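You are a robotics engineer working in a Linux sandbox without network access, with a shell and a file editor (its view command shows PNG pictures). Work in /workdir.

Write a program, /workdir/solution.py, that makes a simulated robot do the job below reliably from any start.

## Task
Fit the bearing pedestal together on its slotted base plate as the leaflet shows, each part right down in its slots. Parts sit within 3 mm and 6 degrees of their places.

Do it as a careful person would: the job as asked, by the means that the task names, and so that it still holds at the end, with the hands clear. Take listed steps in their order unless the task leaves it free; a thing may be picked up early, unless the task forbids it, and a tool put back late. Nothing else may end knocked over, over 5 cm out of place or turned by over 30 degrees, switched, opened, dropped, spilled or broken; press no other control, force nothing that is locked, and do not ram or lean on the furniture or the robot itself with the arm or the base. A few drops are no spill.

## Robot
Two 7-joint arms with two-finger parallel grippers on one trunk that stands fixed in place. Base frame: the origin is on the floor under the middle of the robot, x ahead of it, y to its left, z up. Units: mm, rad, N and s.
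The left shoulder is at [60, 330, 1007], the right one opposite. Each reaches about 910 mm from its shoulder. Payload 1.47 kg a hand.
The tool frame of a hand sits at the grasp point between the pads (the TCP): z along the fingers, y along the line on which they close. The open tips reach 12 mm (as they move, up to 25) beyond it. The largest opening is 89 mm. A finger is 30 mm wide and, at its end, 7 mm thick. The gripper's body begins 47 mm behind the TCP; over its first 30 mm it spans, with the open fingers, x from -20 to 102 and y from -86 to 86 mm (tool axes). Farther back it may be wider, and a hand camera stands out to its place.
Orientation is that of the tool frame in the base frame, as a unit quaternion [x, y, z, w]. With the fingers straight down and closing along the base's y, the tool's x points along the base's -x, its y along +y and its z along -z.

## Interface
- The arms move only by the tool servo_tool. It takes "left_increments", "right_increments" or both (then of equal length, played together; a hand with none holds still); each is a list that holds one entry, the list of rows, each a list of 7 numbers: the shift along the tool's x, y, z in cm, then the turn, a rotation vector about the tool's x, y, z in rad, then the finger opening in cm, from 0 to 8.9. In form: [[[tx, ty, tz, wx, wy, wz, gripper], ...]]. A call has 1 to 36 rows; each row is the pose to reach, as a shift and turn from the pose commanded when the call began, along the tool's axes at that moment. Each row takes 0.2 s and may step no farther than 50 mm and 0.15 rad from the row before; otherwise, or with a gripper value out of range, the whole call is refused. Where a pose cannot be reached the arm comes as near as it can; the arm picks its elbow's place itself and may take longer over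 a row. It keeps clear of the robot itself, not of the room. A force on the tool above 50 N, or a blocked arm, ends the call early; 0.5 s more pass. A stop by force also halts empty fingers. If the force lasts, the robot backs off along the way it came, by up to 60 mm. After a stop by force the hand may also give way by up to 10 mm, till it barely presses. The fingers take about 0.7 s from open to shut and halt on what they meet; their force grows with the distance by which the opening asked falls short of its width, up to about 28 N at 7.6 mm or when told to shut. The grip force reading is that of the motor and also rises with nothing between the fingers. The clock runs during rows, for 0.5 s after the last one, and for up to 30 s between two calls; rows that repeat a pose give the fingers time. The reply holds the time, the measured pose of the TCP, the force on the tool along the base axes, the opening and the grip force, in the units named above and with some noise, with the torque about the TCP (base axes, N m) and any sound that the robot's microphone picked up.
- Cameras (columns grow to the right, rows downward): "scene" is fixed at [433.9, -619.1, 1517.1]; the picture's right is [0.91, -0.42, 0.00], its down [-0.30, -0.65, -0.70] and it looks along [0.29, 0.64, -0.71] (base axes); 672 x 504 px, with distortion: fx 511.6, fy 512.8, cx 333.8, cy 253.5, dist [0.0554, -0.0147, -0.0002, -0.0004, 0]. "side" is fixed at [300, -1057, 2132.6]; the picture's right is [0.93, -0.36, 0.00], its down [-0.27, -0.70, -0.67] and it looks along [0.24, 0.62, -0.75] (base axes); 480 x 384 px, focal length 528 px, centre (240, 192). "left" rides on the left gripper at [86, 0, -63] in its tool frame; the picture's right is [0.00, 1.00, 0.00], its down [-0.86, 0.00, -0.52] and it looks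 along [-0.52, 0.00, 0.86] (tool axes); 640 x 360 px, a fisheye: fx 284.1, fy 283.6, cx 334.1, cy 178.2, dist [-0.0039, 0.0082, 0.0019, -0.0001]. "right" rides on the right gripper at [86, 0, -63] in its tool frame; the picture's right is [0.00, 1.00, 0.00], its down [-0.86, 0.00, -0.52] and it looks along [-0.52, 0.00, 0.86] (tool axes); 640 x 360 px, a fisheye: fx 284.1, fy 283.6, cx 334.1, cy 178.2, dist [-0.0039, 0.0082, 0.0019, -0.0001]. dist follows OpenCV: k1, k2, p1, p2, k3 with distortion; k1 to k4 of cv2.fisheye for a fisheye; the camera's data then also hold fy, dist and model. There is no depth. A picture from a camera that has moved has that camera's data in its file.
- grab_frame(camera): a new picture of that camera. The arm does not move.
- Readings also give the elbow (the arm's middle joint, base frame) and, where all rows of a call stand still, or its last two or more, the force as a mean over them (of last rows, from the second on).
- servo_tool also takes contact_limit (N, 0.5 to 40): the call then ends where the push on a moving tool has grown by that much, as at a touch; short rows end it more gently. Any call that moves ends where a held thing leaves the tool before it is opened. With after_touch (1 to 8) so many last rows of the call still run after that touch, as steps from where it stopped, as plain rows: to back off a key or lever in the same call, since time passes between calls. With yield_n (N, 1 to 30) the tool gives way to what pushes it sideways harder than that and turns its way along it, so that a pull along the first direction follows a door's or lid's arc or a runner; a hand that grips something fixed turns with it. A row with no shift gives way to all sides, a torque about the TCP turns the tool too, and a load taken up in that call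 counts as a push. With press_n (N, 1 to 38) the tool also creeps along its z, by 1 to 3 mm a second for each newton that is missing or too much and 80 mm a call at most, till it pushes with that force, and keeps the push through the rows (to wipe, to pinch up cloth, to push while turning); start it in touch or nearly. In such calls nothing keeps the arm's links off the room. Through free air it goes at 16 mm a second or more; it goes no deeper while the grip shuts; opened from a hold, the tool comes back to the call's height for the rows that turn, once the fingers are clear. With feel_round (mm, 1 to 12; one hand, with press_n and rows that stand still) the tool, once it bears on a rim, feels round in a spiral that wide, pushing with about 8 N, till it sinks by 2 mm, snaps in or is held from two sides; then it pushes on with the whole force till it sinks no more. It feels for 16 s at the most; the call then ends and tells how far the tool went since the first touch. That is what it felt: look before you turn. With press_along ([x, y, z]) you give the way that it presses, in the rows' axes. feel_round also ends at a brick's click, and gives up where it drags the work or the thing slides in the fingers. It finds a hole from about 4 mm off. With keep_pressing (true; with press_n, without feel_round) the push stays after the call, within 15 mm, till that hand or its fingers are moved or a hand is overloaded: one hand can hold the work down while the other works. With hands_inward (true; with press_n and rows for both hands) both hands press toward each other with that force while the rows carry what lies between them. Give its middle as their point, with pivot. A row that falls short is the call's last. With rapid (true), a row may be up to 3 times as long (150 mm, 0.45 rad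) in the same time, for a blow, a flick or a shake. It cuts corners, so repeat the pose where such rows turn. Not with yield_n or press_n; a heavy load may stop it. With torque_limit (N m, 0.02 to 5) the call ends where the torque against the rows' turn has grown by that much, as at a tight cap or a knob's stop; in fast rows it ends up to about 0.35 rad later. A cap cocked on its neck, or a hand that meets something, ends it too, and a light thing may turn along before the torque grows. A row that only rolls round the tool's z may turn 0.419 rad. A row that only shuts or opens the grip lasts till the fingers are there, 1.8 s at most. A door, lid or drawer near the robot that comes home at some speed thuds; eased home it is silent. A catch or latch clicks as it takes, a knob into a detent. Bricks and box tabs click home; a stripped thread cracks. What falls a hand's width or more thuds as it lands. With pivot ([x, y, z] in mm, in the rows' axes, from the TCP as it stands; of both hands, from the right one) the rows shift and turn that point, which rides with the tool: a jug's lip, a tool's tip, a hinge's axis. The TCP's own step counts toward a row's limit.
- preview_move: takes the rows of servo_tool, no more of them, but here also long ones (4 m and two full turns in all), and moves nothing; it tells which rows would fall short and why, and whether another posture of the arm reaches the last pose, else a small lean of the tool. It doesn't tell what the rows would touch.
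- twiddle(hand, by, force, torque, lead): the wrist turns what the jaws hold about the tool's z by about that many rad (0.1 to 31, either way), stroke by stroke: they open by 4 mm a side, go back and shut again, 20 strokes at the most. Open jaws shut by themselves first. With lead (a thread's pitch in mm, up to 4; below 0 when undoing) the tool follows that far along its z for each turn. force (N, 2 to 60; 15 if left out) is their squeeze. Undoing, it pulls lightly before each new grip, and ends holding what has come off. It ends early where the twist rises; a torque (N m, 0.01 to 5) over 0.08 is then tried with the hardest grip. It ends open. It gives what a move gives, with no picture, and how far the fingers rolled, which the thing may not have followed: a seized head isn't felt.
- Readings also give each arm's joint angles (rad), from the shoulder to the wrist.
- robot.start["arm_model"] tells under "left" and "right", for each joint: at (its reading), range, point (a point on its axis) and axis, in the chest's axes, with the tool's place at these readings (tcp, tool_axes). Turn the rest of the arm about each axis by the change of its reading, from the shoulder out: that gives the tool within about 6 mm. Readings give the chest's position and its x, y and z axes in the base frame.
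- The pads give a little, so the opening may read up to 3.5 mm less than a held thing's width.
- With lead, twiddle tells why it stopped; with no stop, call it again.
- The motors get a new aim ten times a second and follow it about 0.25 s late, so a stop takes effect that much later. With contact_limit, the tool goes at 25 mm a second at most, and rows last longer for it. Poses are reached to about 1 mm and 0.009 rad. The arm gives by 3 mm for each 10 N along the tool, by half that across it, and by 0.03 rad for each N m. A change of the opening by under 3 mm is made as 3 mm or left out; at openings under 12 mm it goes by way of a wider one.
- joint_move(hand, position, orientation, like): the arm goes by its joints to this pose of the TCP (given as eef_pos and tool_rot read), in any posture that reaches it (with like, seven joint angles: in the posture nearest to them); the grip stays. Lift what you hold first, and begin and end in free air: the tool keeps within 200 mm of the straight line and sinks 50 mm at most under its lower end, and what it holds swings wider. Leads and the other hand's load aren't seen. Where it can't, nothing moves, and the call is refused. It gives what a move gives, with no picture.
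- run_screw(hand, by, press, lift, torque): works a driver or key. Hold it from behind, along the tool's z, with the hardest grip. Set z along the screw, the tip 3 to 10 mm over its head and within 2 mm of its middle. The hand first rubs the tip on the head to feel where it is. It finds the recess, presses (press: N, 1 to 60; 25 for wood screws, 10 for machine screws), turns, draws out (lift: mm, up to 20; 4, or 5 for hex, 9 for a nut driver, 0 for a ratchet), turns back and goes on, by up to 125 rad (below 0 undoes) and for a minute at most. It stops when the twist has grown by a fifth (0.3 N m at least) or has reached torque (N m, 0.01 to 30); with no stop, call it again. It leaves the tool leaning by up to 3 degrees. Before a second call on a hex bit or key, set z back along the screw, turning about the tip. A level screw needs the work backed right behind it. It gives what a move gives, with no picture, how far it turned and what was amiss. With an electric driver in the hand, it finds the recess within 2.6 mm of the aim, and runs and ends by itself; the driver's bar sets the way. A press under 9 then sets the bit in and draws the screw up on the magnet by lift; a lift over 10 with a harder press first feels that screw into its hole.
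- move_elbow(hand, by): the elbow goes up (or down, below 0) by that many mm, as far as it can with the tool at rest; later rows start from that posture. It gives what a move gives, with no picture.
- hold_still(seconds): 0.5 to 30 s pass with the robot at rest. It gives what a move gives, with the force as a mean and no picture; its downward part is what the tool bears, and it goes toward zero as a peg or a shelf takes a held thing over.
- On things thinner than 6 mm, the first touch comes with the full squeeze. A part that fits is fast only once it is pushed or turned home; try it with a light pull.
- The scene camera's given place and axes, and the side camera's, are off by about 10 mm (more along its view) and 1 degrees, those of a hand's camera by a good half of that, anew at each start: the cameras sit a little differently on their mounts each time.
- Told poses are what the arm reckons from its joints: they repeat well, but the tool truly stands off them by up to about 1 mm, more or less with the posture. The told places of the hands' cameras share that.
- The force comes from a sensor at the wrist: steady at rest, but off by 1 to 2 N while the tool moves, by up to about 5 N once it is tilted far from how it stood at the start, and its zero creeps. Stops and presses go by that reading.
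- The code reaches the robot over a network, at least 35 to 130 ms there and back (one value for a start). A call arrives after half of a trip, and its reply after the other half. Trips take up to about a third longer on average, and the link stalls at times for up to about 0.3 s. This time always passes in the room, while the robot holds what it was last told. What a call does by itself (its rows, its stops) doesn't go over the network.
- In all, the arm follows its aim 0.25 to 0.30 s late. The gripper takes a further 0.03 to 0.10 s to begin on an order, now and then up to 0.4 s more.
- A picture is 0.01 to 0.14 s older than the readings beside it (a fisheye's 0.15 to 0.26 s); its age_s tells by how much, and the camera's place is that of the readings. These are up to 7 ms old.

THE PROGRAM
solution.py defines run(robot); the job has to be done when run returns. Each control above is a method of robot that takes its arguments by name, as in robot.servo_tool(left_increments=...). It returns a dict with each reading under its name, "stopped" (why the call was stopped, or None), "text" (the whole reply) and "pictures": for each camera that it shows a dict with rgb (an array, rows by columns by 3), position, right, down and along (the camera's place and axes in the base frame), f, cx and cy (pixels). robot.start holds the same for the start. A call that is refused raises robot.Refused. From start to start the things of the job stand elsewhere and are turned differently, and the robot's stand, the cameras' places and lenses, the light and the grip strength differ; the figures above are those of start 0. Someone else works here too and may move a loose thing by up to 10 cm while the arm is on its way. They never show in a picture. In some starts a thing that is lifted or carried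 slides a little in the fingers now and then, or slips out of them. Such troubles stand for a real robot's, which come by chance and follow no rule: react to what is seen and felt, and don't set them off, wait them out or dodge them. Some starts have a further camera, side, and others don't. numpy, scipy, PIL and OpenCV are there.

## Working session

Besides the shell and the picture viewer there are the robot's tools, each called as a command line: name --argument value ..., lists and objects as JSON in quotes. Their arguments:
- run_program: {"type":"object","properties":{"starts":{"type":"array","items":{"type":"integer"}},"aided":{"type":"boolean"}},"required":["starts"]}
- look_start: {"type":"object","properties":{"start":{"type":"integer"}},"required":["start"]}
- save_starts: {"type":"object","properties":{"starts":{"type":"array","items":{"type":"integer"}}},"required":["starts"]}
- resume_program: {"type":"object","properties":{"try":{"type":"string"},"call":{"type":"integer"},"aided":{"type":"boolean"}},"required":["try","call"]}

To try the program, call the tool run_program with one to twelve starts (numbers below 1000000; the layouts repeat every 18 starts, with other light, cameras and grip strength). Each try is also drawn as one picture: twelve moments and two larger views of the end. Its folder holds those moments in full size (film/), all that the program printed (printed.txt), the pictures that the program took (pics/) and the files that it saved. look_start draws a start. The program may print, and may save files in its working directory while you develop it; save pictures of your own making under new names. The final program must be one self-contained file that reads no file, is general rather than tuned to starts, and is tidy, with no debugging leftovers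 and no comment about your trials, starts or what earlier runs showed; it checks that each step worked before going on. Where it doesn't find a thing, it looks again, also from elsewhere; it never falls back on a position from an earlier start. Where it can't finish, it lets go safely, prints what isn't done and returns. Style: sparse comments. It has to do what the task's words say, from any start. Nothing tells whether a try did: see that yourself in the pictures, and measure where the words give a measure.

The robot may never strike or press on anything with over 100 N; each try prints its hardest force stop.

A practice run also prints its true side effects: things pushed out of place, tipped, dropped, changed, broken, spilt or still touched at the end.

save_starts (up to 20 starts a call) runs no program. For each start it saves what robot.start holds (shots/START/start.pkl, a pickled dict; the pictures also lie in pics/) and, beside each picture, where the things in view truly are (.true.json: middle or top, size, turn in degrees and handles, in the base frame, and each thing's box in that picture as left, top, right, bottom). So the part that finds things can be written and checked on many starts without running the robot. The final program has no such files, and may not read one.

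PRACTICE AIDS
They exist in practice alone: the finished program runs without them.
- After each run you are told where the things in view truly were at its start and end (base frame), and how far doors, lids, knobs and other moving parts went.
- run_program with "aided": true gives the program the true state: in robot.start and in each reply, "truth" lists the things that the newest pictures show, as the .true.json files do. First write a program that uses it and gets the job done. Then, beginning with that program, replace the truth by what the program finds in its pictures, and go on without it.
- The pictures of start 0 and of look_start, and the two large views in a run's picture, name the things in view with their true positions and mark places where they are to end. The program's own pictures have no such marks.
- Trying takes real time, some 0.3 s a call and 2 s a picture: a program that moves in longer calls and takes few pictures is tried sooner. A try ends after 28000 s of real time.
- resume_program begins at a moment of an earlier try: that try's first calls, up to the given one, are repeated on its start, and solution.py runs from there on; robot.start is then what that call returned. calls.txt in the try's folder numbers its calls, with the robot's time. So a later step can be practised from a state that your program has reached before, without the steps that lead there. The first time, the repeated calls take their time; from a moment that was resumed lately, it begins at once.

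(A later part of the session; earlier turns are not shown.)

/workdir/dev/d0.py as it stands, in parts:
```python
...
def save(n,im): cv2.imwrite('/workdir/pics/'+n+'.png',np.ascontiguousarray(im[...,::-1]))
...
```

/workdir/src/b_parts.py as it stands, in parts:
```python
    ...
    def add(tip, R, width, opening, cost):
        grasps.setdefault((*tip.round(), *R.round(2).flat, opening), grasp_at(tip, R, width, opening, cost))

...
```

run_program --starts '[100,101,102,103,104,105,106,107,108,109]'

```text
start 100: the program ran to its end; ended at 1089 s after 623 calls; force stops 0; side effects: none; picture: runs/037_start100/film.png
truly, at the start (base frame, mm): slotted base plate middle [732.0, 159.0, 744.0], turned -170.0 degrees; long web plate middle [822.0, 435.0, 788.0], turned -75.0 degrees; cross rib middle [654.0, -45.0, 784.0], turned 20.0 degrees; lifting lug middle [695.0, 484.0, 780.0], turned 15.0 degrees; round boss middle [503.0, 296.0, 752.0], turned -56.0 degrees; long web plate middle [774.0, 422.0, 788.0], turned -75.0 degrees; cross rib middle [671.0, -94.0, 784.0], turned 20.0 degrees; lifting lug middle [708.0, 435.0, 780.0], turned 15.0 degrees; round boss middle [709.0, 167.0, 760.0], turned 34.0 degrees; gusset middle [733.0, -135.0, 779.0], turned 20.0 degrees; gusset middle [753.0, -192.0, 779.0], turned 20.0 degrees; gusset middle [651.0, -165.0, 779.0], turned -160.0 degrees; gusset middle [671.0, -221.0, 779.0], turned -160.0 degrees; top plate middle [588.0, 487.0, 760.0], turned -82.0 degrees; plate rest middle [583.0, 419.0, 748.0], turned -100.0 degrees
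truly, at the end (base frame, mm): slotted base plate middle [565.0, 68.0, 744.0], turned -171.0 degrees; long web plate middle [568.0, 49.0, 778.0], turned -171.0 degrees; cross rib middle [496.0, 57.0, 774.0], turned -81.0 degrees; lifting lug middle [451.0, 50.0, 770.0], turned 99.0 degrees; round boss middle [519.0, 60.0, 821.0], turned 73.0 degrees; long web plate middle [562.0, 87.0, 778.0], turned -171.0 degrees; cross rib middle [634.0, 79.0, 774.0], turned 99.0 degrees; lifting lug middle [680.0, 86.0, 770.0], turned 99.0 degrees; round boss middle [612.0, 75.0, 821.0], turned -162.0 degrees; gusset middle [549.0, 21.0, 769.0], turned -81.0 degrees; gusset middle [582.0, 115.0, 769.0], turned 99.0 degrees; gusset middle [596.0, 29.0, 769.0], turned -81.0 degrees; gusset middle [535.0, 107.0, 769.0], turned 99.0 degrees; top plate middle [566.0, 68.0, 812.0], turned -171.0 degrees; plate rest middle [565.0, 415.0, 748.0], turned -87.0 degrees

start 101: the program ran to its end; ended at 890 s after 505 calls; force stops 0; side effects: none; picture: runs/037_start101/film.png
truly, at the start (base frame, mm): slotted base plate middle [561.0, 46.0, 744.0], turned -81.0 degrees; long web plate middle [717.0, 341.0, 788.0], turned -101.0 degrees; cross rib middle [510.0, -168.0, 784.0], turned 6.0 degrees; lifting lug middle [624.0, 440.0, 780.0], turned -11.0 degrees; round boss middle [708.0, 146.0, 752.0], turned -43.0 degrees; long web plate middle [668.0, 350.0, 788.0], turned -101.0 degrees; cross rib middle [516.0, -220.0, 784.0], turned 6.0 degrees; lifting lug middle [615.0, 390.0, 780.0], turned -11.0 degrees; round boss middle [714.0, -45.0, 752.0], turned -119.0 degrees; gusset middle [565.0, -275.0, 779.0], turned 6.0 degrees; gusset middle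 [572.0, -335.0, 779.0], turned 6.0 degrees; gusset middle [479.0, -284.0, 779.0], turned -174.0 degrees; gusset middle [485.0, -344.0, 779.0], turned -174.0 degrees; top plate middle [514.0, 131.0, 752.0], turned -25.0 degrees; plate rest middle [490.0, 315.0, 748.0], turned -90.0 degrees; small parts board middle [520.0, -260.0, 749.0], turned -84.0 degrees
truly, at the end (base frame, mm): slotted base plate middle [557.0, 44.0, 744.0], turned -82.0 degrees; long web plate middle [576.0, 47.0, 778.0], turned 98.0 degrees; cross rib middle [547.0, 113.0, 774.0], turned 8.0 degrees; lifting lug middle [574.0, -71.0, 770.0], turned 8.0 degrees; round boss middle [564.0, -3.0, 821.0], turned 61.0 degrees; long web plate middle [538.0, 41.0, 778.0], turned 98.0 degrees; cross rib middle [567.0, -25.0, 774.0], turned 8.0 degrees; lifting lug middle [540.0, 159.0, 770.0], turned 9.0 degrees; round boss middle [551.0, 90.0, 821.0], turned -111.0 degrees; gusset middle [604.0, 27.0, 769.0], turned 8.0 degrees; gusset middle [597.0, 74.0, 769.0], turned 8.0 degrees; gusset middle [517.0, 14.0, 769.0], turned -172.0 degrees; gusset middle [511.0, 61.0, 769.0], turned -172.0 degrees; top plate middle [557.0, 44.0, 812.0], turned -82.0 degrees; plate rest middle [490.0, 315.0, 748.0], turned -90.0 degrees; small parts board middle [520.0, -260.0, 749.0], turned -84.0 degrees

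start 102: the program ran to its end; ended at 2147 s after 1054 calls; force stops 0; side effects: none; picture: runs/037_start102/film.png
truly, at the start (base frame, mm): slotted base plate middle [571.0, -11.0, 744.0], turned -17.0 degrees; long web plate middle [718.0, 290.0, 788.0], turned -76.0 degrees; cross rib middle [675.0, -231.0, 784.0], turned 8.0 degrees; lifting lug middle [592.0, 341.0, 780.0], turned 14.0 degrees; round boss middle [604.0, -75.0, 760.0], turned 84.0 degrees; long web plate middle [670.0, 278.0, 788.0], turned -76.0 degrees; cross rib middle [682.0, -282.0, 784.0], turned 8.0 degrees; lifting lug middle [604.0, 293.0, 780.0], turned 14.0 degrees; round boss middle [758.0, 22.0, 752.0], turned 81.0 degrees; gusset middle [733.0, -336.0, 779.0], turned 8.0 degrees; gusset middle [741.0, -395.0, 779.0], turned 8.0 degrees; gusset middle [647.0, -348.0, 779.0], turned -172.0 degrees; gusset middle [655.0, -407.0, 779.0], turned -172.0 degrees; top plate middle [468.0, 212.0, 760.0], turned -84.0 degrees; plate rest middle [484.0, 280.0, 748.0], turned -111.0 degrees
truly, at the end (base frame, mm): slotted base plate middle [550.0, 3.0, 744.0], turned -15.0 degrees; long web plate middle [555.0, 21.0, 778.0], turned 165.0 degrees; cross rib middle [482.0, 21.0, 774.0], turned 75.0 degrees; lifting lug middle [438.0, 32.0, 770.0], turned -105.0 degrees; round boss middle [505.0, 15.0, 821.0], turned -8.0 degrees; long web plate middle [545.0, -16.0, 778.0], turned 165.0 degrees; cross rib middle [617.0, -15.0, 774.0], turned 75.0 degrees; lifting lug middle [662.0, -27.0, 770.0], turned 75.0 degrees; round boss middle [596.0, -9.0, 821.0], turned 66.0 degrees; gusset middle [584.0, 39.0, 769.0], turned 75.0 degrees; gusset middle [562.0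, -45.0, 769.0], turned -105.0 degrees; gusset middle [515.0, -33.0, 769.0], turned -105.0 degrees; gusset middle [538.0, 51.0, 769.0], turned 75.0 degrees; top plate middle [550.0, 3.0, 812.0], turned -15.0 degrees; plate rest middle [484.0, 280.0, 748.0], turned -111.0 degrees
a gusset slipped out of the fingers; looking again
a gusset slipped out of the fingers; looking again
a gusset slipped out of the fingers; looking again
a lug slipped out of the fingers; looking again
a boss slipped out of the fingers; looking again

start 103: the program ran to its end; ended at 1298 s after 700 calls; force stops 0; side effects: none; picture: runs/037_start103/film.png
truly, at the start (base frame, mm): slotted base plate middle [640.0, 100.0, 744.0], turned 3.0 degrees; long web plate middle [765.0, 345.0, 788.0], turned -90.0 degrees; cross rib middle [613.0, -43.0, 784.0], turned 11.0 degrees; lifting lug middle [654.0, 425.0, 780.0], turned 0.0 degrees; round boss middle [691.0, 201.0, 752.0], turned -96.0 degrees; long web plate middle [715.0, 345.0, 788.0], turned -90.0 degrees; cross rib middle [623.0, -94.0, 784.0], turned 11.0 degrees; lifting lug middle [655.0, 375.0, 780.0], turned 0.0 degrees; round boss middle [739.0, 170.0, 760.0], turned -98.0 degrees; gusset middle [677.0, -145.0, 779.0], turned 11.0 degrees; gusset middle [689.0, -204.0, 779.0], turned 11.0 degrees; gusset middle [592.0, -162.0, 779.0], turned -169.0 degrees; gusset middle [603.0, -220.0, 779.0], turned -169.0 degrees; top plate middle [517.0, 248.0, 755.0], turned -115.0 degrees; plate rest middle [560.0, 291.0, 748.0], turned -91.0 degrees; large parts board middle [707.0, 345.0, 749.0], turned -90.0 degrees
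truly, at the end (base frame, mm): slotted base plate middle [556.0, 82.0, 744.0], turned 3.0 degrees; long web plate middle [557.0, 63.0, 778.0], turned 3.0 degrees; cross rib middle [626.0, 85.0, 774.0], turned 93.0 degrees; lifting lug middle [440.0, 75.0, 770.0], turned 93.0 degrees; round boss middle [510.0, 79.0, 821.0], turned -171.0 degrees; long web plate middle [555.0, 101.0, 778.0], turned 3.0 degrees; cross rib middle [486.0, 78.0, 774.0], turned 93.0 degrees; lifting lug middle [672.0, 88.0, 770.0], turned -87.0 degrees; round boss middle [603.0, 84.0, 821.0], turned 70.0 degrees; gusset middle [583.0, 39.0, 769.0], turned -87.0 degrees; gusset middle [530.0, 124.0, 769.0], turned 93.0 degrees; gusset middle [535.0, 37.0, 769.0], turned -87.0 degrees; gusset middle [578.0, 127.0, 769.0], turned 93.0 degrees; top plate middle [557.0, 82.0, 812.0], turned -177.0 degrees; plate rest middle [560.0, 291.0, 748.0], turned -91.0 degrees
the fingers did not get a boss; looking again
a lug slipped out of the fingers; looking again
a boss slipped out of the fingers; looking again

start 104: the program ran to its end; ended at 889 s after 522 calls; force stops 0; side effects: none; picture: runs/037_start104/film.png
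truly, at the start (base frame, mm): slotted base plate middle [623.0, 42.0, 744.0], turned -156.0 degrees; long web plate middle [757.0, 350.0, 788.0], turned -100.0 degrees; cross rib middle [703.0, -129.0, 784.0], turned 1.0 degrees; lifting lug middle [663.0, 448.0, 780.0], turned -10.0 degrees; round boss middle [657.0, 62.0, 760.0], turned 119.0 degrees; long web plate middle [708.0, 359.0, 788.0], turned -100.0 degrees; cross rib middle [704.0, -181.0, 784.0], turned 1.0 degrees; lifting lug middle [654.0, 399.0, 780.0], turned -10.0 degrees; round boss middle [782.0, 97.0, 752.0], turned 136.0 degrees; gusset middle [748.0, -241.0, 779.0], turned 1.0 degrees; gusset middle [749.0, -301.0, 779.0], turned 1.0 degrees; gusset middle [661.0, -242.0, 779.0], turned -179.0 degrees; gusset middle [662.0, -302.0, 779.0], turned -179.0 degrees; top plate middle [547.0, 127.0, 750.0], turned 87.0 degrees; plate rest middle [540.0, 315.0, 748.0], turned -90.0 degrees; large parts board middle [700.0, 360.0, 749.0], turned -100.0 degrees
truly, at the end (base frame, mm): slotted base plate middle [588.0, 25.0, 744.0], turned -155.0 degrees; long web plate middle [580.0, 42.0, 778.0], turned -155.0 degrees; cross rib middle [651.0, 55.0, 774.0], turned -65.0 degrees; lifting lug middle [693.0, 73.0, 770.0], turned -65.0 degrees; round boss middle [545.0, 6.0, 821.0], turned -43.0 degrees; long web plate middle [596.0, 8.0, 778.0], turned 25.0 degrees; cross rib middle [524.0, -4.0, 774.0], turned -65.0 degrees; lifting lug middle [482.0, -23.0, 770.0], turned -65.0 degrees; round boss middle [630.0, 45.0, 821.0], turned 137.0 degrees; gusset middle [548.0, 55.0, 769.0], turned 115.0 degrees; gusset middle [591.0, 75.0, 769.0], turned 115.0 degrees; gusset middle [584.0, -24.0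, 769.0], turned -65.0 degrees; gusset middle [628.0, -5.0, 769.0], turned -65.0 degrees; top plate middle [587.0, 25.0, 812.0], turned 25.0 degrees; plate rest middle [540.0, 315.0, 748.0], turned -90.0 degrees

start 105: the program ran to its end; ended at 808 s after 479 calls; force stops 0; side effects: none; picture: runs/037_start105/film.png
truly, at the start (base frame, mm): slotted base plate middle [661.0, 14.0, 744.0], turned -23.0 degrees; long web plate middle [737.0, 292.0, 788.0], turned -92.0 degrees; cross rib middle [577.0, -181.0, 784.0], turned 18.0 degrees; lifting lug middle [630.0, 376.0, 780.0], turned -2.0 degrees; round boss middle [454.0, 195.0, 752.0], turned -61.0 degrees; long web plate middle [687.0, 294.0, 788.0], turned -92.0 degrees; cross rib middle [593.0, -231.0, 784.0], turned 18.0 degrees; lifting lug middle [628.0, 326.0, 780.0], turned -2.0 degrees; round boss middle [819.0, 404.0, 752.0], turned -145.0 degrees; gusset middle [654.0, -274.0, 779.0], turned 18.0 degrees; gusset middle [672.0, -331.0, 779.0], turned 18.0 degrees; gusset middle [571.0, -301.0, 779.0], turned -162.0 degrees; gusset middle [590.0, -358.0, 779.0], turned -162.0 degrees; top plate middle [462.0, 366.0, 760.0], turned 113.0 degrees; small parts board middle [606.0, -269.0, 749.0], turned -72.0 degrees; plate rest middle [499.0, 316.0, 748.0], turned -77.0 degrees
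truly, at the end (base frame, mm): slotted base plate middle [578.0, 54.0, 744.0], turned -22.0 degrees; long web plate middle [585.0, 71.0, 778.0], turned -22.0 degrees; cross rib middle [513.0, 80.0, 774.0], turned 68.0 degrees; lifting lug middle [470.0, 97.0, 770.0], turned -112.0 degrees; round boss middle [622.0, 36.0, 821.0], turned -52.0 degrees; long web plate middle [571.0, 36.0, 778.0], turned -22.0 degrees; cross rib middle [642.0, 27.0, 774.0], turned -112.0 degrees; lifting lug middle [685.0, 9.0, 770.0], turned 68.0 degrees; round boss middle [535.0, 71.0, 821.0], turned -168.0 degrees; gusset middle [539.0, 22.0, 769.0], turned -112.0 degrees; gusset middle [572.0, 103.0, 769.0], turned 68.0 degrees; gusset middle [616.0, 85.0, 769.0], turned 68.0 degrees; gusset middle [583.0, 4.0, 769.0], turned -112.0 degrees; top plate middle [578.0, 53.0, 812.0], turned 158.0 degrees; plate rest middle [498.0, 316.0, 748.0], turned -77.0 degrees

start 106: the program ran to its end; ended at 1108 s after 601 calls; force stops 0; side effects: none; picture: runs/037_start106/film.png
truly, at the start (base frame, mm): slotted base plate middle [592.0, 36.0, 744.0], turned -83.0 degrees; long web plate middle [703.0, 320.0, 788.0], turned -99.0 degrees; cross rib middle [646.0, -152.0, 784.0], turned -6.0 degrees; lifting lug middle [607.0, 417.0, 780.0], turned -9.0 degrees; round boss middle [427.0, 42.0, 752.0], turned 9.0 degrees; long web plate middle [654.0, 328.0, 788.0], turned -99.0 degrees; cross rib middle [641.0, -204.0, 784.0], turned -6.0 degrees; lifting lug middle [599.0, 367.0, 780.0], turned -9.0 degrees; round boss middle [498.0, 35.0, 752.0], turned 159.0 degrees; gusset middle [678.0, -268.0, 779.0], turned -6.0 degrees; gusset middle [671.0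, -328.0, 779.0], turned -6.0 degrees; gusset middle [591.0, -259.0, 779.0], turned 174.0 degrees; gusset middle [585.0, -318.0, 779.0], turned 174.0 degrees; top plate middle [430.0, 336.0, 754.0], turned -105.0 degrees; plate rest middle [489.0, 292.0, 748.0], turned -92.0 degrees
truly, at the end (base frame, mm): slotted base plate middle [589.0, 32.0, 744.0], turned -82.0 degrees; long web plate middle [571.0, 29.0, 778.0], turned -82.0 degrees; cross rib middle [599.0, -37.0, 774.0], turned 8.0 degrees; lifting lug middle [572.0, 147.0, 770.0], turned 8.0 degrees; round boss middle [597.0, -15.0, 821.0], turned 46.0 degrees; long web plate middle [608.0, 35.0, 778.0], turned -82.0 degrees; cross rib middle [579.0, 102.0, 774.0], turned 8.0 degrees; lifting lug middle [606.0, -82.0, 770.0], turned -171.0 degrees; round boss middle [582.0, 79.0, 821.0], turned -134.0 degrees; gusset middle [543.0, 50.0, 769.0], turned -172.0 degrees; gusset middle [636.0, 15.0, 769.0], turned 8.0 degrees; gusset middle [550.0, 2.0, 769.0], turned -172.0 degrees; gusset middle [629.0, 62.0, 769.0], turned 8.0 degrees; top plate middle [589.0, 32.0, 812.0], turned 99.0 degrees; plate rest middle [489.0, 292.0, 748.0], turned -92.0 degrees; large parts board middle [646.0, 330.0, 749.0], turned -99.0 degrees
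a boss slipped out of the fingers; looking again

start 107: the program ran to its end; ended at 792 s after 462 calls; force stops 0; side effects: none; picture: runs/037_start107/film.png
truly, at the start (base frame, mm): slotted base plate middle [509.0, 54.0, 744.0], turned 13.0 degrees; long web plate middle [664.0, 386.0, 788.0], turned -100.0 degrees; cross rib middle [599.0, -150.0, 784.0], turned -25.0 degrees; lifting lug middle [570.0, 485.0, 780.0], turned -10.0 degrees; round boss middle [745.0, 360.0, 752.0], turned 149.0 degrees; long web plate middle [615.0, 395.0, 788.0], turned -100.0 degrees; cross rib middle [578.0, -197.0, 784.0], turned -25.0 degrees; lifting lug middle [561.0, 435.0, 780.0], turned -10.0 degrees; round boss middle [576.0, 234.0, 752.0], turned -136.0 degrees; gusset middle [592.0, -270.0, 779.0], turned -25.0 degrees; gusset middle [567.0, -325.0, 779.0], turned -25.0 degrees; gusset middle [513.0, -234.0, 779.0], turned 155.0 degrees; gusset middle [488.0, -288.0, 779.0], turned 155.0 degrees; top plate middle [403.0, 386.0, 754.0], turned -113.0 degrees; plate rest middle [425.0, 313.0, 748.0], turned -117.0 degrees; small parts board middle [561.0, -234.0, 749.0], turned -115.0 degrees
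truly, at the end (base frame, mm): slotted base plate middle [507.0, 57.0, 744.0], turned 12.0 degrees; long web plate middle [511.0, 38.0, 778.0], turned -168.0 degrees; cross rib middle [439.0, 42.0, 774.0], turned -78.0 degrees; lifting lug middle [394.0, 33.0, 770.0], turned -78.0 degrees; round boss middle [461.0, 47.0, 821.0], turned -109.0 degrees; long web plate middle [503.0, 75.0, 778.0], turned -168.0 degrees; cross rib middle [576.0, 71.0, 774.0], turned -78.0 degrees; lifting lug middle [621.0, 81.0, 770.0], turned -78.0 degrees; round boss middle [553.0, 67.0, 821.0], turned 80.0 degrees; gusset middle [522.0, 105.0, 769.0], turned 102.0 degrees; gusset middle [493.0, 9.0, 769.0], turned -78.0 degrees; gusset middle [475.0, 95.0, 769.0], turned 102.0 degrees; gusset middle [540.0, 19.0, 769.0], turned -78.0 degrees; top plate middle [507.0, 57.0, 812.0], turned 12.0 degrees; plate rest middle [425.0, 313.0, 748.0], turned -117.0 degrees; large parts board middle [606.0, 397.0, 749.0], turned -101.0 degrees

start 108: the program ran to its end; ended at 1046 s after 595 calls; force stops 0; side effects: none; picture: runs/037_start108/film.png
truly, at the start (base frame, mm): slotted base plate middle [665.0, 42.0, 744.0], turned 167.0 degrees; long web plate middle [803.0, 285.0, 788.0], turned -90.0 degrees; cross rib middle [702.0, -180.0, 784.0], turned -25.0 degrees; lifting lug middle [693.0, 365.0, 780.0], turned 0.0 degrees; round boss middle [864.0, 202.0, 752.0], turned 83.0 degrees; long web plate middle [753.0, 285.0, 788.0], turned -90.0 degrees; cross rib middle [680.0, -227.0, 784.0], turned -25.0 degrees; lifting lug middle [693.0, 315.0, 780.0], turned 0.0 degrees; round boss middle [696.0, 53.0, 760.0], turned 74.0 degrees; gusset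 middle [694.0, -300.0, 779.0], turned -25.0 degrees; gusset middle [668.0, -354.0, 779.0], turned -25.0 degrees; gusset middle [615.0, -263.0, 779.0], turned 155.0 degrees; gusset middle [590.0, -317.0, 779.0], turned 155.0 degrees; top plate middle [594.0, 125.0, 757.0], turned -117.0 degrees; small parts board middle [663.0, -263.0, 749.0], turned -115.0 degrees; plate rest middle [583.0, 255.0, 748.0], turned -86.0 degrees
truly, at the end (base frame, mm): slotted base plate middle [580.0, 59.0, 744.0], turned 167.0 degrees; long web plate middle [584.0, 77.0, 778.0], turned -13.0 degrees; cross rib middle [649.0, 43.0, 774.0], turned 77.0 degrees; lifting lug middle [693.0, 33.0, 770.0], turned -103.0 degrees; round boss middle [626.0, 48.0, 821.0], turned -19.0 degrees; long web plate middle [576.0, 40.0, 778.0], turned 167.0 degrees; cross rib middle [512.0, 75.0, 774.0], turned -103.0 degrees; lifting lug middle [467.0, 85.0, 770.0], turned 77.0 degrees; round boss middle [535.0, 70.0, 821.0], turned 39.0 degrees; gusset middle [567.0, 107.0, 769.0], turned 77.0 degrees; gusset middle [594.0, 11.0, 769.0], turned -103.0 degrees; gusset middle [547.0, 22.0, 769.0], turned -103.0 degrees; gusset middle [614.0, 96.0, 769.0], turned 77.0 degrees; top plate middle [580.0, 59.0, 812.0], turned 167.0 degrees

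start 109: the program ran to its end; ended at 986 s after 540 calls; force stops 0; side effects: none; picture: runs/037_start109/film.png
truly, at the start (base frame, mm): slotted base plate middle [596.0, 172.0, 744.0], turned -95.0 degrees; long web plate middle [716.0, 447.0, 788.0], turned -95.0 degrees; cross rib middle [689.0, -54.0, 784.0], turned -2.0 degrees; lifting lug middle [614.0, 537.0, 780.0], turned -5.0 degrees; round boss middle [745.0, 150.0, 752.0], turned 96.0 degrees; long web plate middle [666.0, 452.0, 788.0], turned -95.0 degrees; cross rib middle [687.0, -106.0, 784.0], turned -2.0 degrees; lifting lug middle [609.0, 487.0, 780.0], turned -5.0 degrees; round boss middle [627.0, 75.0, 760.0], turned 12.0 degrees; gusset middle [729.0, -167.0, 779.0], turned -2.0 degrees; gusset middle [727.0, -227.0, 779.0], turned -2.0 degrees; gusset middle [642.0, -165.0, 779.0], turned 178.0 degrees; gusset middle [641.0, -225.0, 779.0], turned 178.0 degrees; top plate middle [566.0, 278.0, 757.0], turned 90.0 degrees; plate rest middle [490.0, 415.0, 748.0], turned -90.0 degrees
truly, at the end (base frame, mm): slotted base plate middle [530.0, 109.0, 744.0], turned -95.0 degrees; long web plate middle [549.0, 108.0, 778.0], turned -95.0 degrees; cross rib middle [537.0, 179.0, 774.0], turned -5.0 degrees; lifting lug middle [520.0, -6.0, 770.0], turned -5.0 degrees; round boss middle [535.0, 156.0, 821.0], turned 91.0 degrees; long web plate middle [511.0, 111.0, 778.0], turned -95.0 degrees; cross rib middle [524.0, 40.0, 774.0], turned 175.0 degrees; lifting lug middle [541.0, 225.0, 770.0], turned -6.0 degrees; round boss middle [527.0, 63.0, 821.0], turned 121.0 degrees; gusset middle [576.0, 130.0, 769.0], turned -5.0 degrees; gusset middle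 [489.0, 137.0, 769.0], turned 175.0 degrees; gusset middle [572.0, 82.0, 769.0], turned -5.0 degrees; gusset middle [485.0, 89.0, 769.0], turned 175.0 degrees; top plate middle [531.0, 110.0, 812.0], turned 85.0 degrees; plate rest middle [490.0, 415.0, 748.0], turned -90.0 degrees; large parts board middle [657.0, 452.0, 749.0], turned -96.0 degrees
```

```bash
cd /workdir; cp solution.py old/solution_final_037.py; ls runs/037_start102 | head; ls dev; cat runs/037_start102/printed.txt | head -20
```

```text
calls.txt
film
film.png
pics
printed.txt
solution.py
an1.py
cal1.py
cal2.py
calib.pkl
cover.pkl
cover.py
d0.py
d1.py
drops.pkl
drops.py
ed.py
h1.py
held.py
lay.py
lib0.py
m17.pkl
o2.py
o3.py
odd.sh
p1.py
p2.py
p3.py
p4.py
patch.py
phys.py
q1.py
q2.py
r1.py
rescue.py
scene0.pkl
scene1.pkl
scene10.pkl
scene11.pkl
scene12.pkl
scene13.pkl
scene14.pkl
scene15.pkl
scene16.pkl
scene17.pkl
scene2.pkl
scene3.pkl
scene4.pkl
scene5.pkl
scene6.pkl
scene7.pkl
scene8.pkl
scene9.pkl
sheet.py
surv.py
t1.py
t10.py
t11.py
t12.py
t13.py
t14.py
t15.py
t16.py
t17.py
t18.py
t19.py
t2.py
t20.py
t21.py
t22.py
t23.py
t24.py
t3.py
t4.py
t5.py
t6.py
t7.py
t8.py
v0.py
v1.py
x1.py
x2.py
x3.py
x_common.py
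xs.pkl
y1.py
a gusset slipped out of the fingers; looking again
a gusset slipped out of the fingers; looking again
a gusset slipped out of the fingers; looking again
a lug slipped out of the fingers; looking again
a boss slipped out of the fingers; looking again
```

View /workdir/runs/037_start102/film.png

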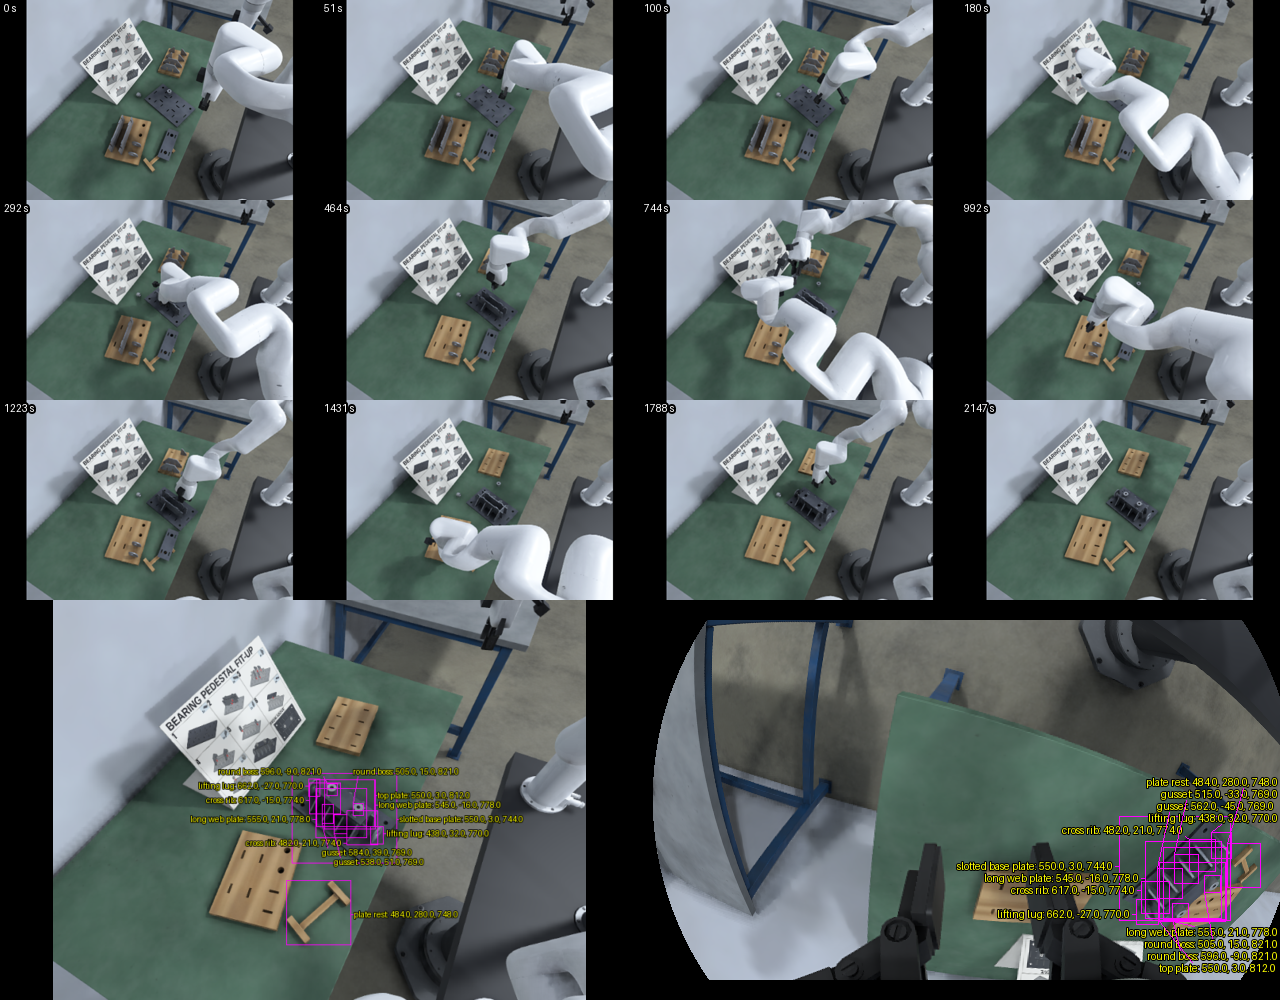

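```bash
cd /workdir; cat > dev/measure.py <<'EOF'
import re, sys, numpy as np
GOALS = {"long web plate": ([(0, 19), (0, -19)], 778, 0, 180), "gusset": ([(24 * a, 43.5 * b) for a in (1, -1) for b in (1, -1)], 769, 90, 360),
         "cross rib": ([(70, 0), (-70, 0)], 774, 90, 180), "lifting lug": ([(116, 0), (-116, 0)], 770, 90, 180),
         "top plate": ([(0, 0)], 812, 0, 180), "round boss": ([(47, 0), (-47, 0)], 821, 0, 0)}
for line in open(sys.argv[1]):
    start, text = line.split(":", 1)
    items = [(n.strip(), np.array(eval(p)), float(t)) for n, p, t in re.findall(r"([a-z ]+) middle (\[.*?\]), turned (\S+) degrees", text)]
    _, b, yaw = next(i for i in items if i[0] == "slotted base plate")
    c, s = np.cos(np.radians(yaw)), np.sin(np.radians(yaw))
    worst, turn, rise, used = 0, 0, 0, set()
    for n, p, t in items:
        if n in GOALS:
            places, z, want, sym = GOALS[n]
            q = np.array([[c, s], [-s, c]]) @ (p - b)[:2]
            d = np.linalg.norm(np.array(places) - q, axis=1); k = d.argmin(); used.add((n, k))
            worst, rise = max(worst, d[k]), max(rise, abs(p[2] - z))
            if n == "gusset": want *= np.sign(places[k][1])
            if sym: turn = max(turn, abs((t - yaw - want + sym / 2) % sym - sym / 2))
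    print(start, f"places filled {len(used)}/13, worst offset {worst:.1f} mm, worst height {rise:.0f} mm, worst turn {turn:.0f} deg")
EOF
cat > dev/end037.txt <<'EOF'
100: slotted base plate middle [565.0, 68.0, 744.0], turned -171.0 degrees; long web plate middle [568.0, 49.0, 778.0], turned -171.0 degrees; cross rib middle [496.0, 57.0, 774.0], turned -81.0 degrees; lifting lug middle [451.0, 50.0, 770.0], turned 99.0 degrees; round boss middle [519.0, 60.0, 821.0], turned 73.0 degrees; long web plate middle [562.0, 87.0, 778.0], turned -171.0 degrees; cross rib middle [634.0, 79.0, 774.0], turned 99.0 degrees; lifting lug middle [680.0, 86.0, 770.0], turned 99.0 degrees; round boss middle [612.0, 75.0, 821.0], turned -162.0 degrees; gusset middle [549.0, 21.0, 769.0], turned -81.0 degrees; gusset middle [582.0, 115.0, 769.0], turned 99.0 degrees; gusset middle [596.0, 29.0, 769.0], turned -81.0 degrees; gusset middle [535.0, 107.0, 769.0], turned 99.0 degrees; top plate middle [566.0, 68.0, 812.0], turned -171.0 degrees
101: slotted base plate middle [557.0, 44.0, 744.0], turned -82.0 degrees; long web plate middle [576.0, 47.0, 778.0], turned 98.0 degrees; cross rib middle [547.0, 113.0, 774.0], turned 8.0 degrees; lifting lug middle [574.0, -71.0, 770.0], turned 8.0 degrees; round boss middle [564.0, -3.0, 821.0], turned 61.0 degrees; long web plate middle [538.0, 41.0, 778.0], turned 98.0 degrees; cross rib middle [567.0, -25.0, 774.0], turned 8.0 degrees; lifting lug middle [540.0, 159.0, 770.0], turned 9.0 degrees; round boss middle [551.0, 90.0, 821.0], turned -111.0 degrees; gusset middle [604.0, 27.0, 769.0], turned 8.0 degrees; gusset middle [597.0, 74.0, 769.0], turned 8.0 degrees; gusset middle [517.0, 14.0, 769.0], turned -172.0 degrees; gusset middle [511.0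, 61.0, 769.0], turned -172.0 degrees; top plate middle [557.0, 44.0, 812.0], turned -82.0 degrees
102: slotted base plate middle [550.0, 3.0, 744.0], turned -15.0 degrees; long web plate middle [555.0, 21.0, 778.0], turned 165.0 degrees; cross rib middle [482.0, 21.0, 774.0], turned 75.0 degrees; lifting lug middle [438.0, 32.0, 770.0], turned -105.0 degrees; round boss middle [505.0, 15.0, 821.0], turned -8.0 degrees; long web plate middle [545.0, -16.0, 778.0], turned 165.0 degrees; cross rib middle [617.0, -15.0, 774.0], turned 75.0 degrees; lifting lug middle [662.0, -27.0, 770.0], turned 75.0 degrees; round boss middle [596.0, -9.0, 821.0], turned 66.0 degrees; gusset middle [584.0, 39.0, 769.0], turned 75.0 degrees; gusset middle [562.0, -45.0, 769.0], turned -105.0 degrees; gusset middle [515.0, -33.0, 769.0], turned -105.0 degrees; gusset middle [538.0, 51.0, 769.0], turned 75.0 degrees; top plate middle [550.0, 3.0, 812.0], turned -15.0 degrees
103: slotted base plate middle [556.0, 82.0, 744.0], turned 3.0 degrees; long web plate middle [557.0, 63.0, 778.0], turned 3.0 degrees; cross rib middle [626.0, 85.0, 774.0], turned 93.0 degrees; lifting lug middle [440.0, 75.0, 770.0], turned 93.0 degrees; round boss middle [510.0, 79.0, 821.0], turned -171.0 degrees; long web plate middle [555.0, 101.0, 778.0], turned 3.0 degrees; cross rib middle [486.0, 78.0, 774.0], turned 93.0 degrees; lifting lug middle [672.0, 88.0, 770.0], turned -87.0 degrees; round boss middle [603.0, 84.0, 821.0], turned 70.0 degrees; gusset middle [583.0, 39.0, 769.0], turned -87.0 degrees; gusset middle [530.0, 124.0, 769.0], turned 93.0 degrees; gusset middle [535.0, 37.0, 769.0], turned -87.0 degrees; gusset middle [578.0, 127.0, 769.0], turned 93.0 degrees; top plate middle [557.0, 82.0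, 812.0], turned -177.0 degrees
104: slotted base plate middle [588.0, 25.0, 744.0], turned -155.0 degrees; long web plate middle [580.0, 42.0, 778.0], turned -155.0 degrees; cross rib middle [651.0, 55.0, 774.0], turned -65.0 degrees; lifting lug middle [693.0, 73.0, 770.0], turned -65.0 degrees; round boss middle [545.0, 6.0, 821.0], turned -43.0 degrees; long web plate middle [596.0, 8.0, 778.0], turned 25.0 degrees; cross rib middle [524.0, -4.0, 774.0], turned -65.0 degrees; lifting lug middle [482.0, -23.0, 770.0], turned -65.0 degrees; round boss middle [630.0, 45.0, 821.0], turned 137.0 degrees; gusset middle [548.0, 55.0, 769.0], turned 115.0 degrees; gusset middle [591.0, 75.0, 769.0], turned 115.0 degrees; gusset middle [584.0, -24.0, 769.0], turned -65.0 degrees; gusset middle [628.0, -5.0, 769.0], turned -65.0 degrees; top plate middle [587.0, 25.0, 812.0], turned 25.0 degrees
105: slotted base plate middle [578.0, 54.0, 744.0], turned -22.0 degrees; long web plate middle [585.0, 71.0, 778.0], turned -22.0 degrees; cross rib middle [513.0, 80.0, 774.0], turned 68.0 degrees; lifting lug middle [470.0, 97.0, 770.0], turned -112.0 degrees; round boss middle [622.0, 36.0, 821.0], turned -52.0 degrees; long web plate middle [571.0, 36.0, 778.0], turned -22.0 degrees; cross rib middle [642.0, 27.0, 774.0], turned -112.0 degrees; lifting lug middle [685.0, 9.0, 770.0], turned 68.0 degrees; round boss middle [535.0, 71.0, 821.0], turned -168.0 degrees; gusset middle [539.0, 22.0, 769.0], turned -112.0 degrees; gusset middle [572.0, 103.0, 769.0], turned 68.0 degrees; gusset middle [616.0, 85.0, 769.0], turned 68.0 degrees; gusset middle [583.0, 4.0, 769.0], turned -112.0 degrees; top plate middle [578.0, 53.0, 812.0], turned 158.0 degrees
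106: slotted base plate middle [589.0, 32.0, 744.0], turned -82.0 degrees; long web plate middle [571.0, 29.0, 778.0], turned -82.0 degrees; cross rib middle [599.0, -37.0, 774.0], turned 8.0 degrees; lifting lug middle [572.0, 147.0, 770.0], turned 8.0 degrees; round boss middle [597.0, -15.0, 821.0], turned 46.0 degrees; long web plate middle [608.0, 35.0, 778.0], turned -82.0 degrees; cross rib middle [579.0, 102.0, 774.0], turned 8.0 degrees; lifting lug middle [606.0, -82.0, 770.0], turned -171.0 degrees; round boss middle [582.0, 79.0, 821.0], turned -134.0 degrees; gusset middle [543.0, 50.0, 769.0], turned -172.0 degrees; gusset middle [636.0, 15.0, 769.0], turned 8.0 degrees; gusset middle [550.0, 2.0, 769.0], turned -172.0 degrees; gusset middle [629.0, 62.0, 769.0], turned 8.0 degrees; top plate middle [589.0, 32.0, 812.0], turned 99.0 degrees
107: slotted base plate middle [507.0, 57.0, 744.0], turned 12.0 degrees; long web plate middle [511.0, 38.0, 778.0], turned -168.0 degrees; cross rib middle [439.0, 42.0, 774.0], turned -78.0 degrees; lifting lug middle [394.0, 33.0, 770.0], turned -78.0 degrees; round boss middle [461.0, 47.0, 821.0], turned -109.0 degrees; long web plate middle [503.0, 75.0, 778.0], turned -168.0 degrees; cross rib middle [576.0, 71.0, 774.0], turned -78.0 degrees; lifting lug middle [621.0, 81.0, 770.0], turned -78.0 degrees; round boss middle [553.0, 67.0, 821.0], turned 80.0 degrees; gusset middle [522.0, 105.0, 769.0], turned 102.0 degrees; gusset middle [493.0, 9.0, 769.0], turned -78.0 degrees; gusset middle [475.0, 95.0, 769.0], turned 102.0 degrees; gusset middle [540.0, 19.0, 769.0], turned -78.0 degrees; top plate middle [507.0, 57.0, 812.0], turned 12.0 degrees
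108: slotted base plate middle [580.0, 59.0, 744.0], turned 167.0 degrees; long web plate middle [584.0, 77.0, 778.0], turned -13.0 degrees; cross rib middle [649.0, 43.0, 774.0], turned 77.0 degrees; lifting lug middle [693.0, 33.0, 770.0], turned -103.0 degrees; round boss middle [626.0, 48.0, 821.0], turned -19.0 degrees; long web plate middle [576.0, 40.0, 778.0], turned 167.0 degrees; cross rib middle [512.0, 75.0, 774.0], turned -103.0 degrees; lifting lug middle [467.0, 85.0, 770.0], turned 77.0 degrees; round boss middle [535.0, 70.0, 821.0], turned 39.0 degrees; gusset middle [567.0, 107.0, 769.0], turned 77.0 degrees; gusset middle [594.0, 11.0, 769.0], turned -103.0 degrees; gusset middle [547.0, 22.0, 769.0], turned -103.0 degrees; gusset middle [614.0, 96.0, 769.0], turned 77.0 degrees; top plate middle [580.0, 59.0, 812.0], turned 167.0 degrees
109: slotted base plate middle [530.0, 109.0, 744.0], turned -95.0 degrees; long web plate middle [549.0, 108.0, 778.0], turned -95.0 degrees; cross rib middle [537.0, 179.0, 774.0], turned -5.0 degrees; lifting lug middle [520.0, -6.0, 770.0], turned -5.0 degrees; round boss middle [535.0, 156.0, 821.0], turned 91.0 degrees; long web plate middle [511.0, 111.0, 778.0], turned -95.0 degrees; cross rib middle [524.0, 40.0, 774.0], turned 175.0 degrees; lifting lug middle [541.0, 225.0, 770.0], turned -6.0 degrees; round boss middle [527.0, 63.0, 821.0], turned 121.0 degrees; gusset middle [576.0, 130.0, 769.0], turned -5.0 degrees; gusset middle [489.0, 137.0, 769.0], turned 175.0 degrees; gusset middle [572.0, 82.0, 769.0], turned -5.0 degrees; gusset middle [485.0, 89.0, 769.0], turned 175.0 degrees; top plate middle [531.0, 110.0, 812.0], turned 85.0 degrees
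EOF
python dev/measure.py dev/end037.txt; ls runs/037_start100/film; df -h /workdir | tail -1
python - <<'EOF'
import glob
from PIL import Image, ImageDraw
sheet = Image.new("RGB", (4*448, 3*336))
for k, s in enumerate(range(100, 110)):
    files = sorted(glob.glob(f"/workdir/runs/037_start{s}/film/*"))
    im = Image.open(files[11]).convert("RGB").resize((448, 336)); ImageDraw.Draw(im).text((4, 4), f"{s} {files[11].split('/')[-1]}", fill="red")
    sheet.paste(im, (k % 4 * 448, k // 4 * 336))
sheet.save("/workdir/dev/ends037.png")
EOF
```

```text
100 places filled 13/13, worst offset 1.0 mm, worst height 0 mm, worst turn 0 deg
101 places filled 13/13, worst offset 0.9 mm, worst height 0 mm, worst turn 1 deg
102 places filled 13/13, worst offset 1.0 mm, worst height 0 mm, worst turn 0 deg
103 places filled 13/13, worst offset 1.1 mm, worst height 0 mm, worst turn 0 deg
104 places filled 13/13, worst offset 1.3 mm, worst height 0 mm, worst turn 0 deg
105 places filled 13/13, worst offset 1.6 mm, worst height 0 mm, worst turn 0 deg
106 places filled 13/13, worst offset 1.5 mm, worst height 0 mm, worst turn 1 deg
107 places filled 13/13, worst offset 0.8 mm, worst height 0 mm, worst turn 0 deg
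108 places filled 13/13, worst offset 0.9 mm, worst height 0 mm, worst turn 0 deg
109 places filled 13/13, worst offset 1.4 mm, worst height 0 mm, worst turn 1 deg
00_0s.png
01_44s.png
02_71s.png
03_111s.png
04_197s.png
05_280s.png
06_351s.png
07_487s.png
08_667s.png
09_882s.png
10_978s.png
11_1089s.png
/dev/vda        252G  5.0G   77G   7% /
```

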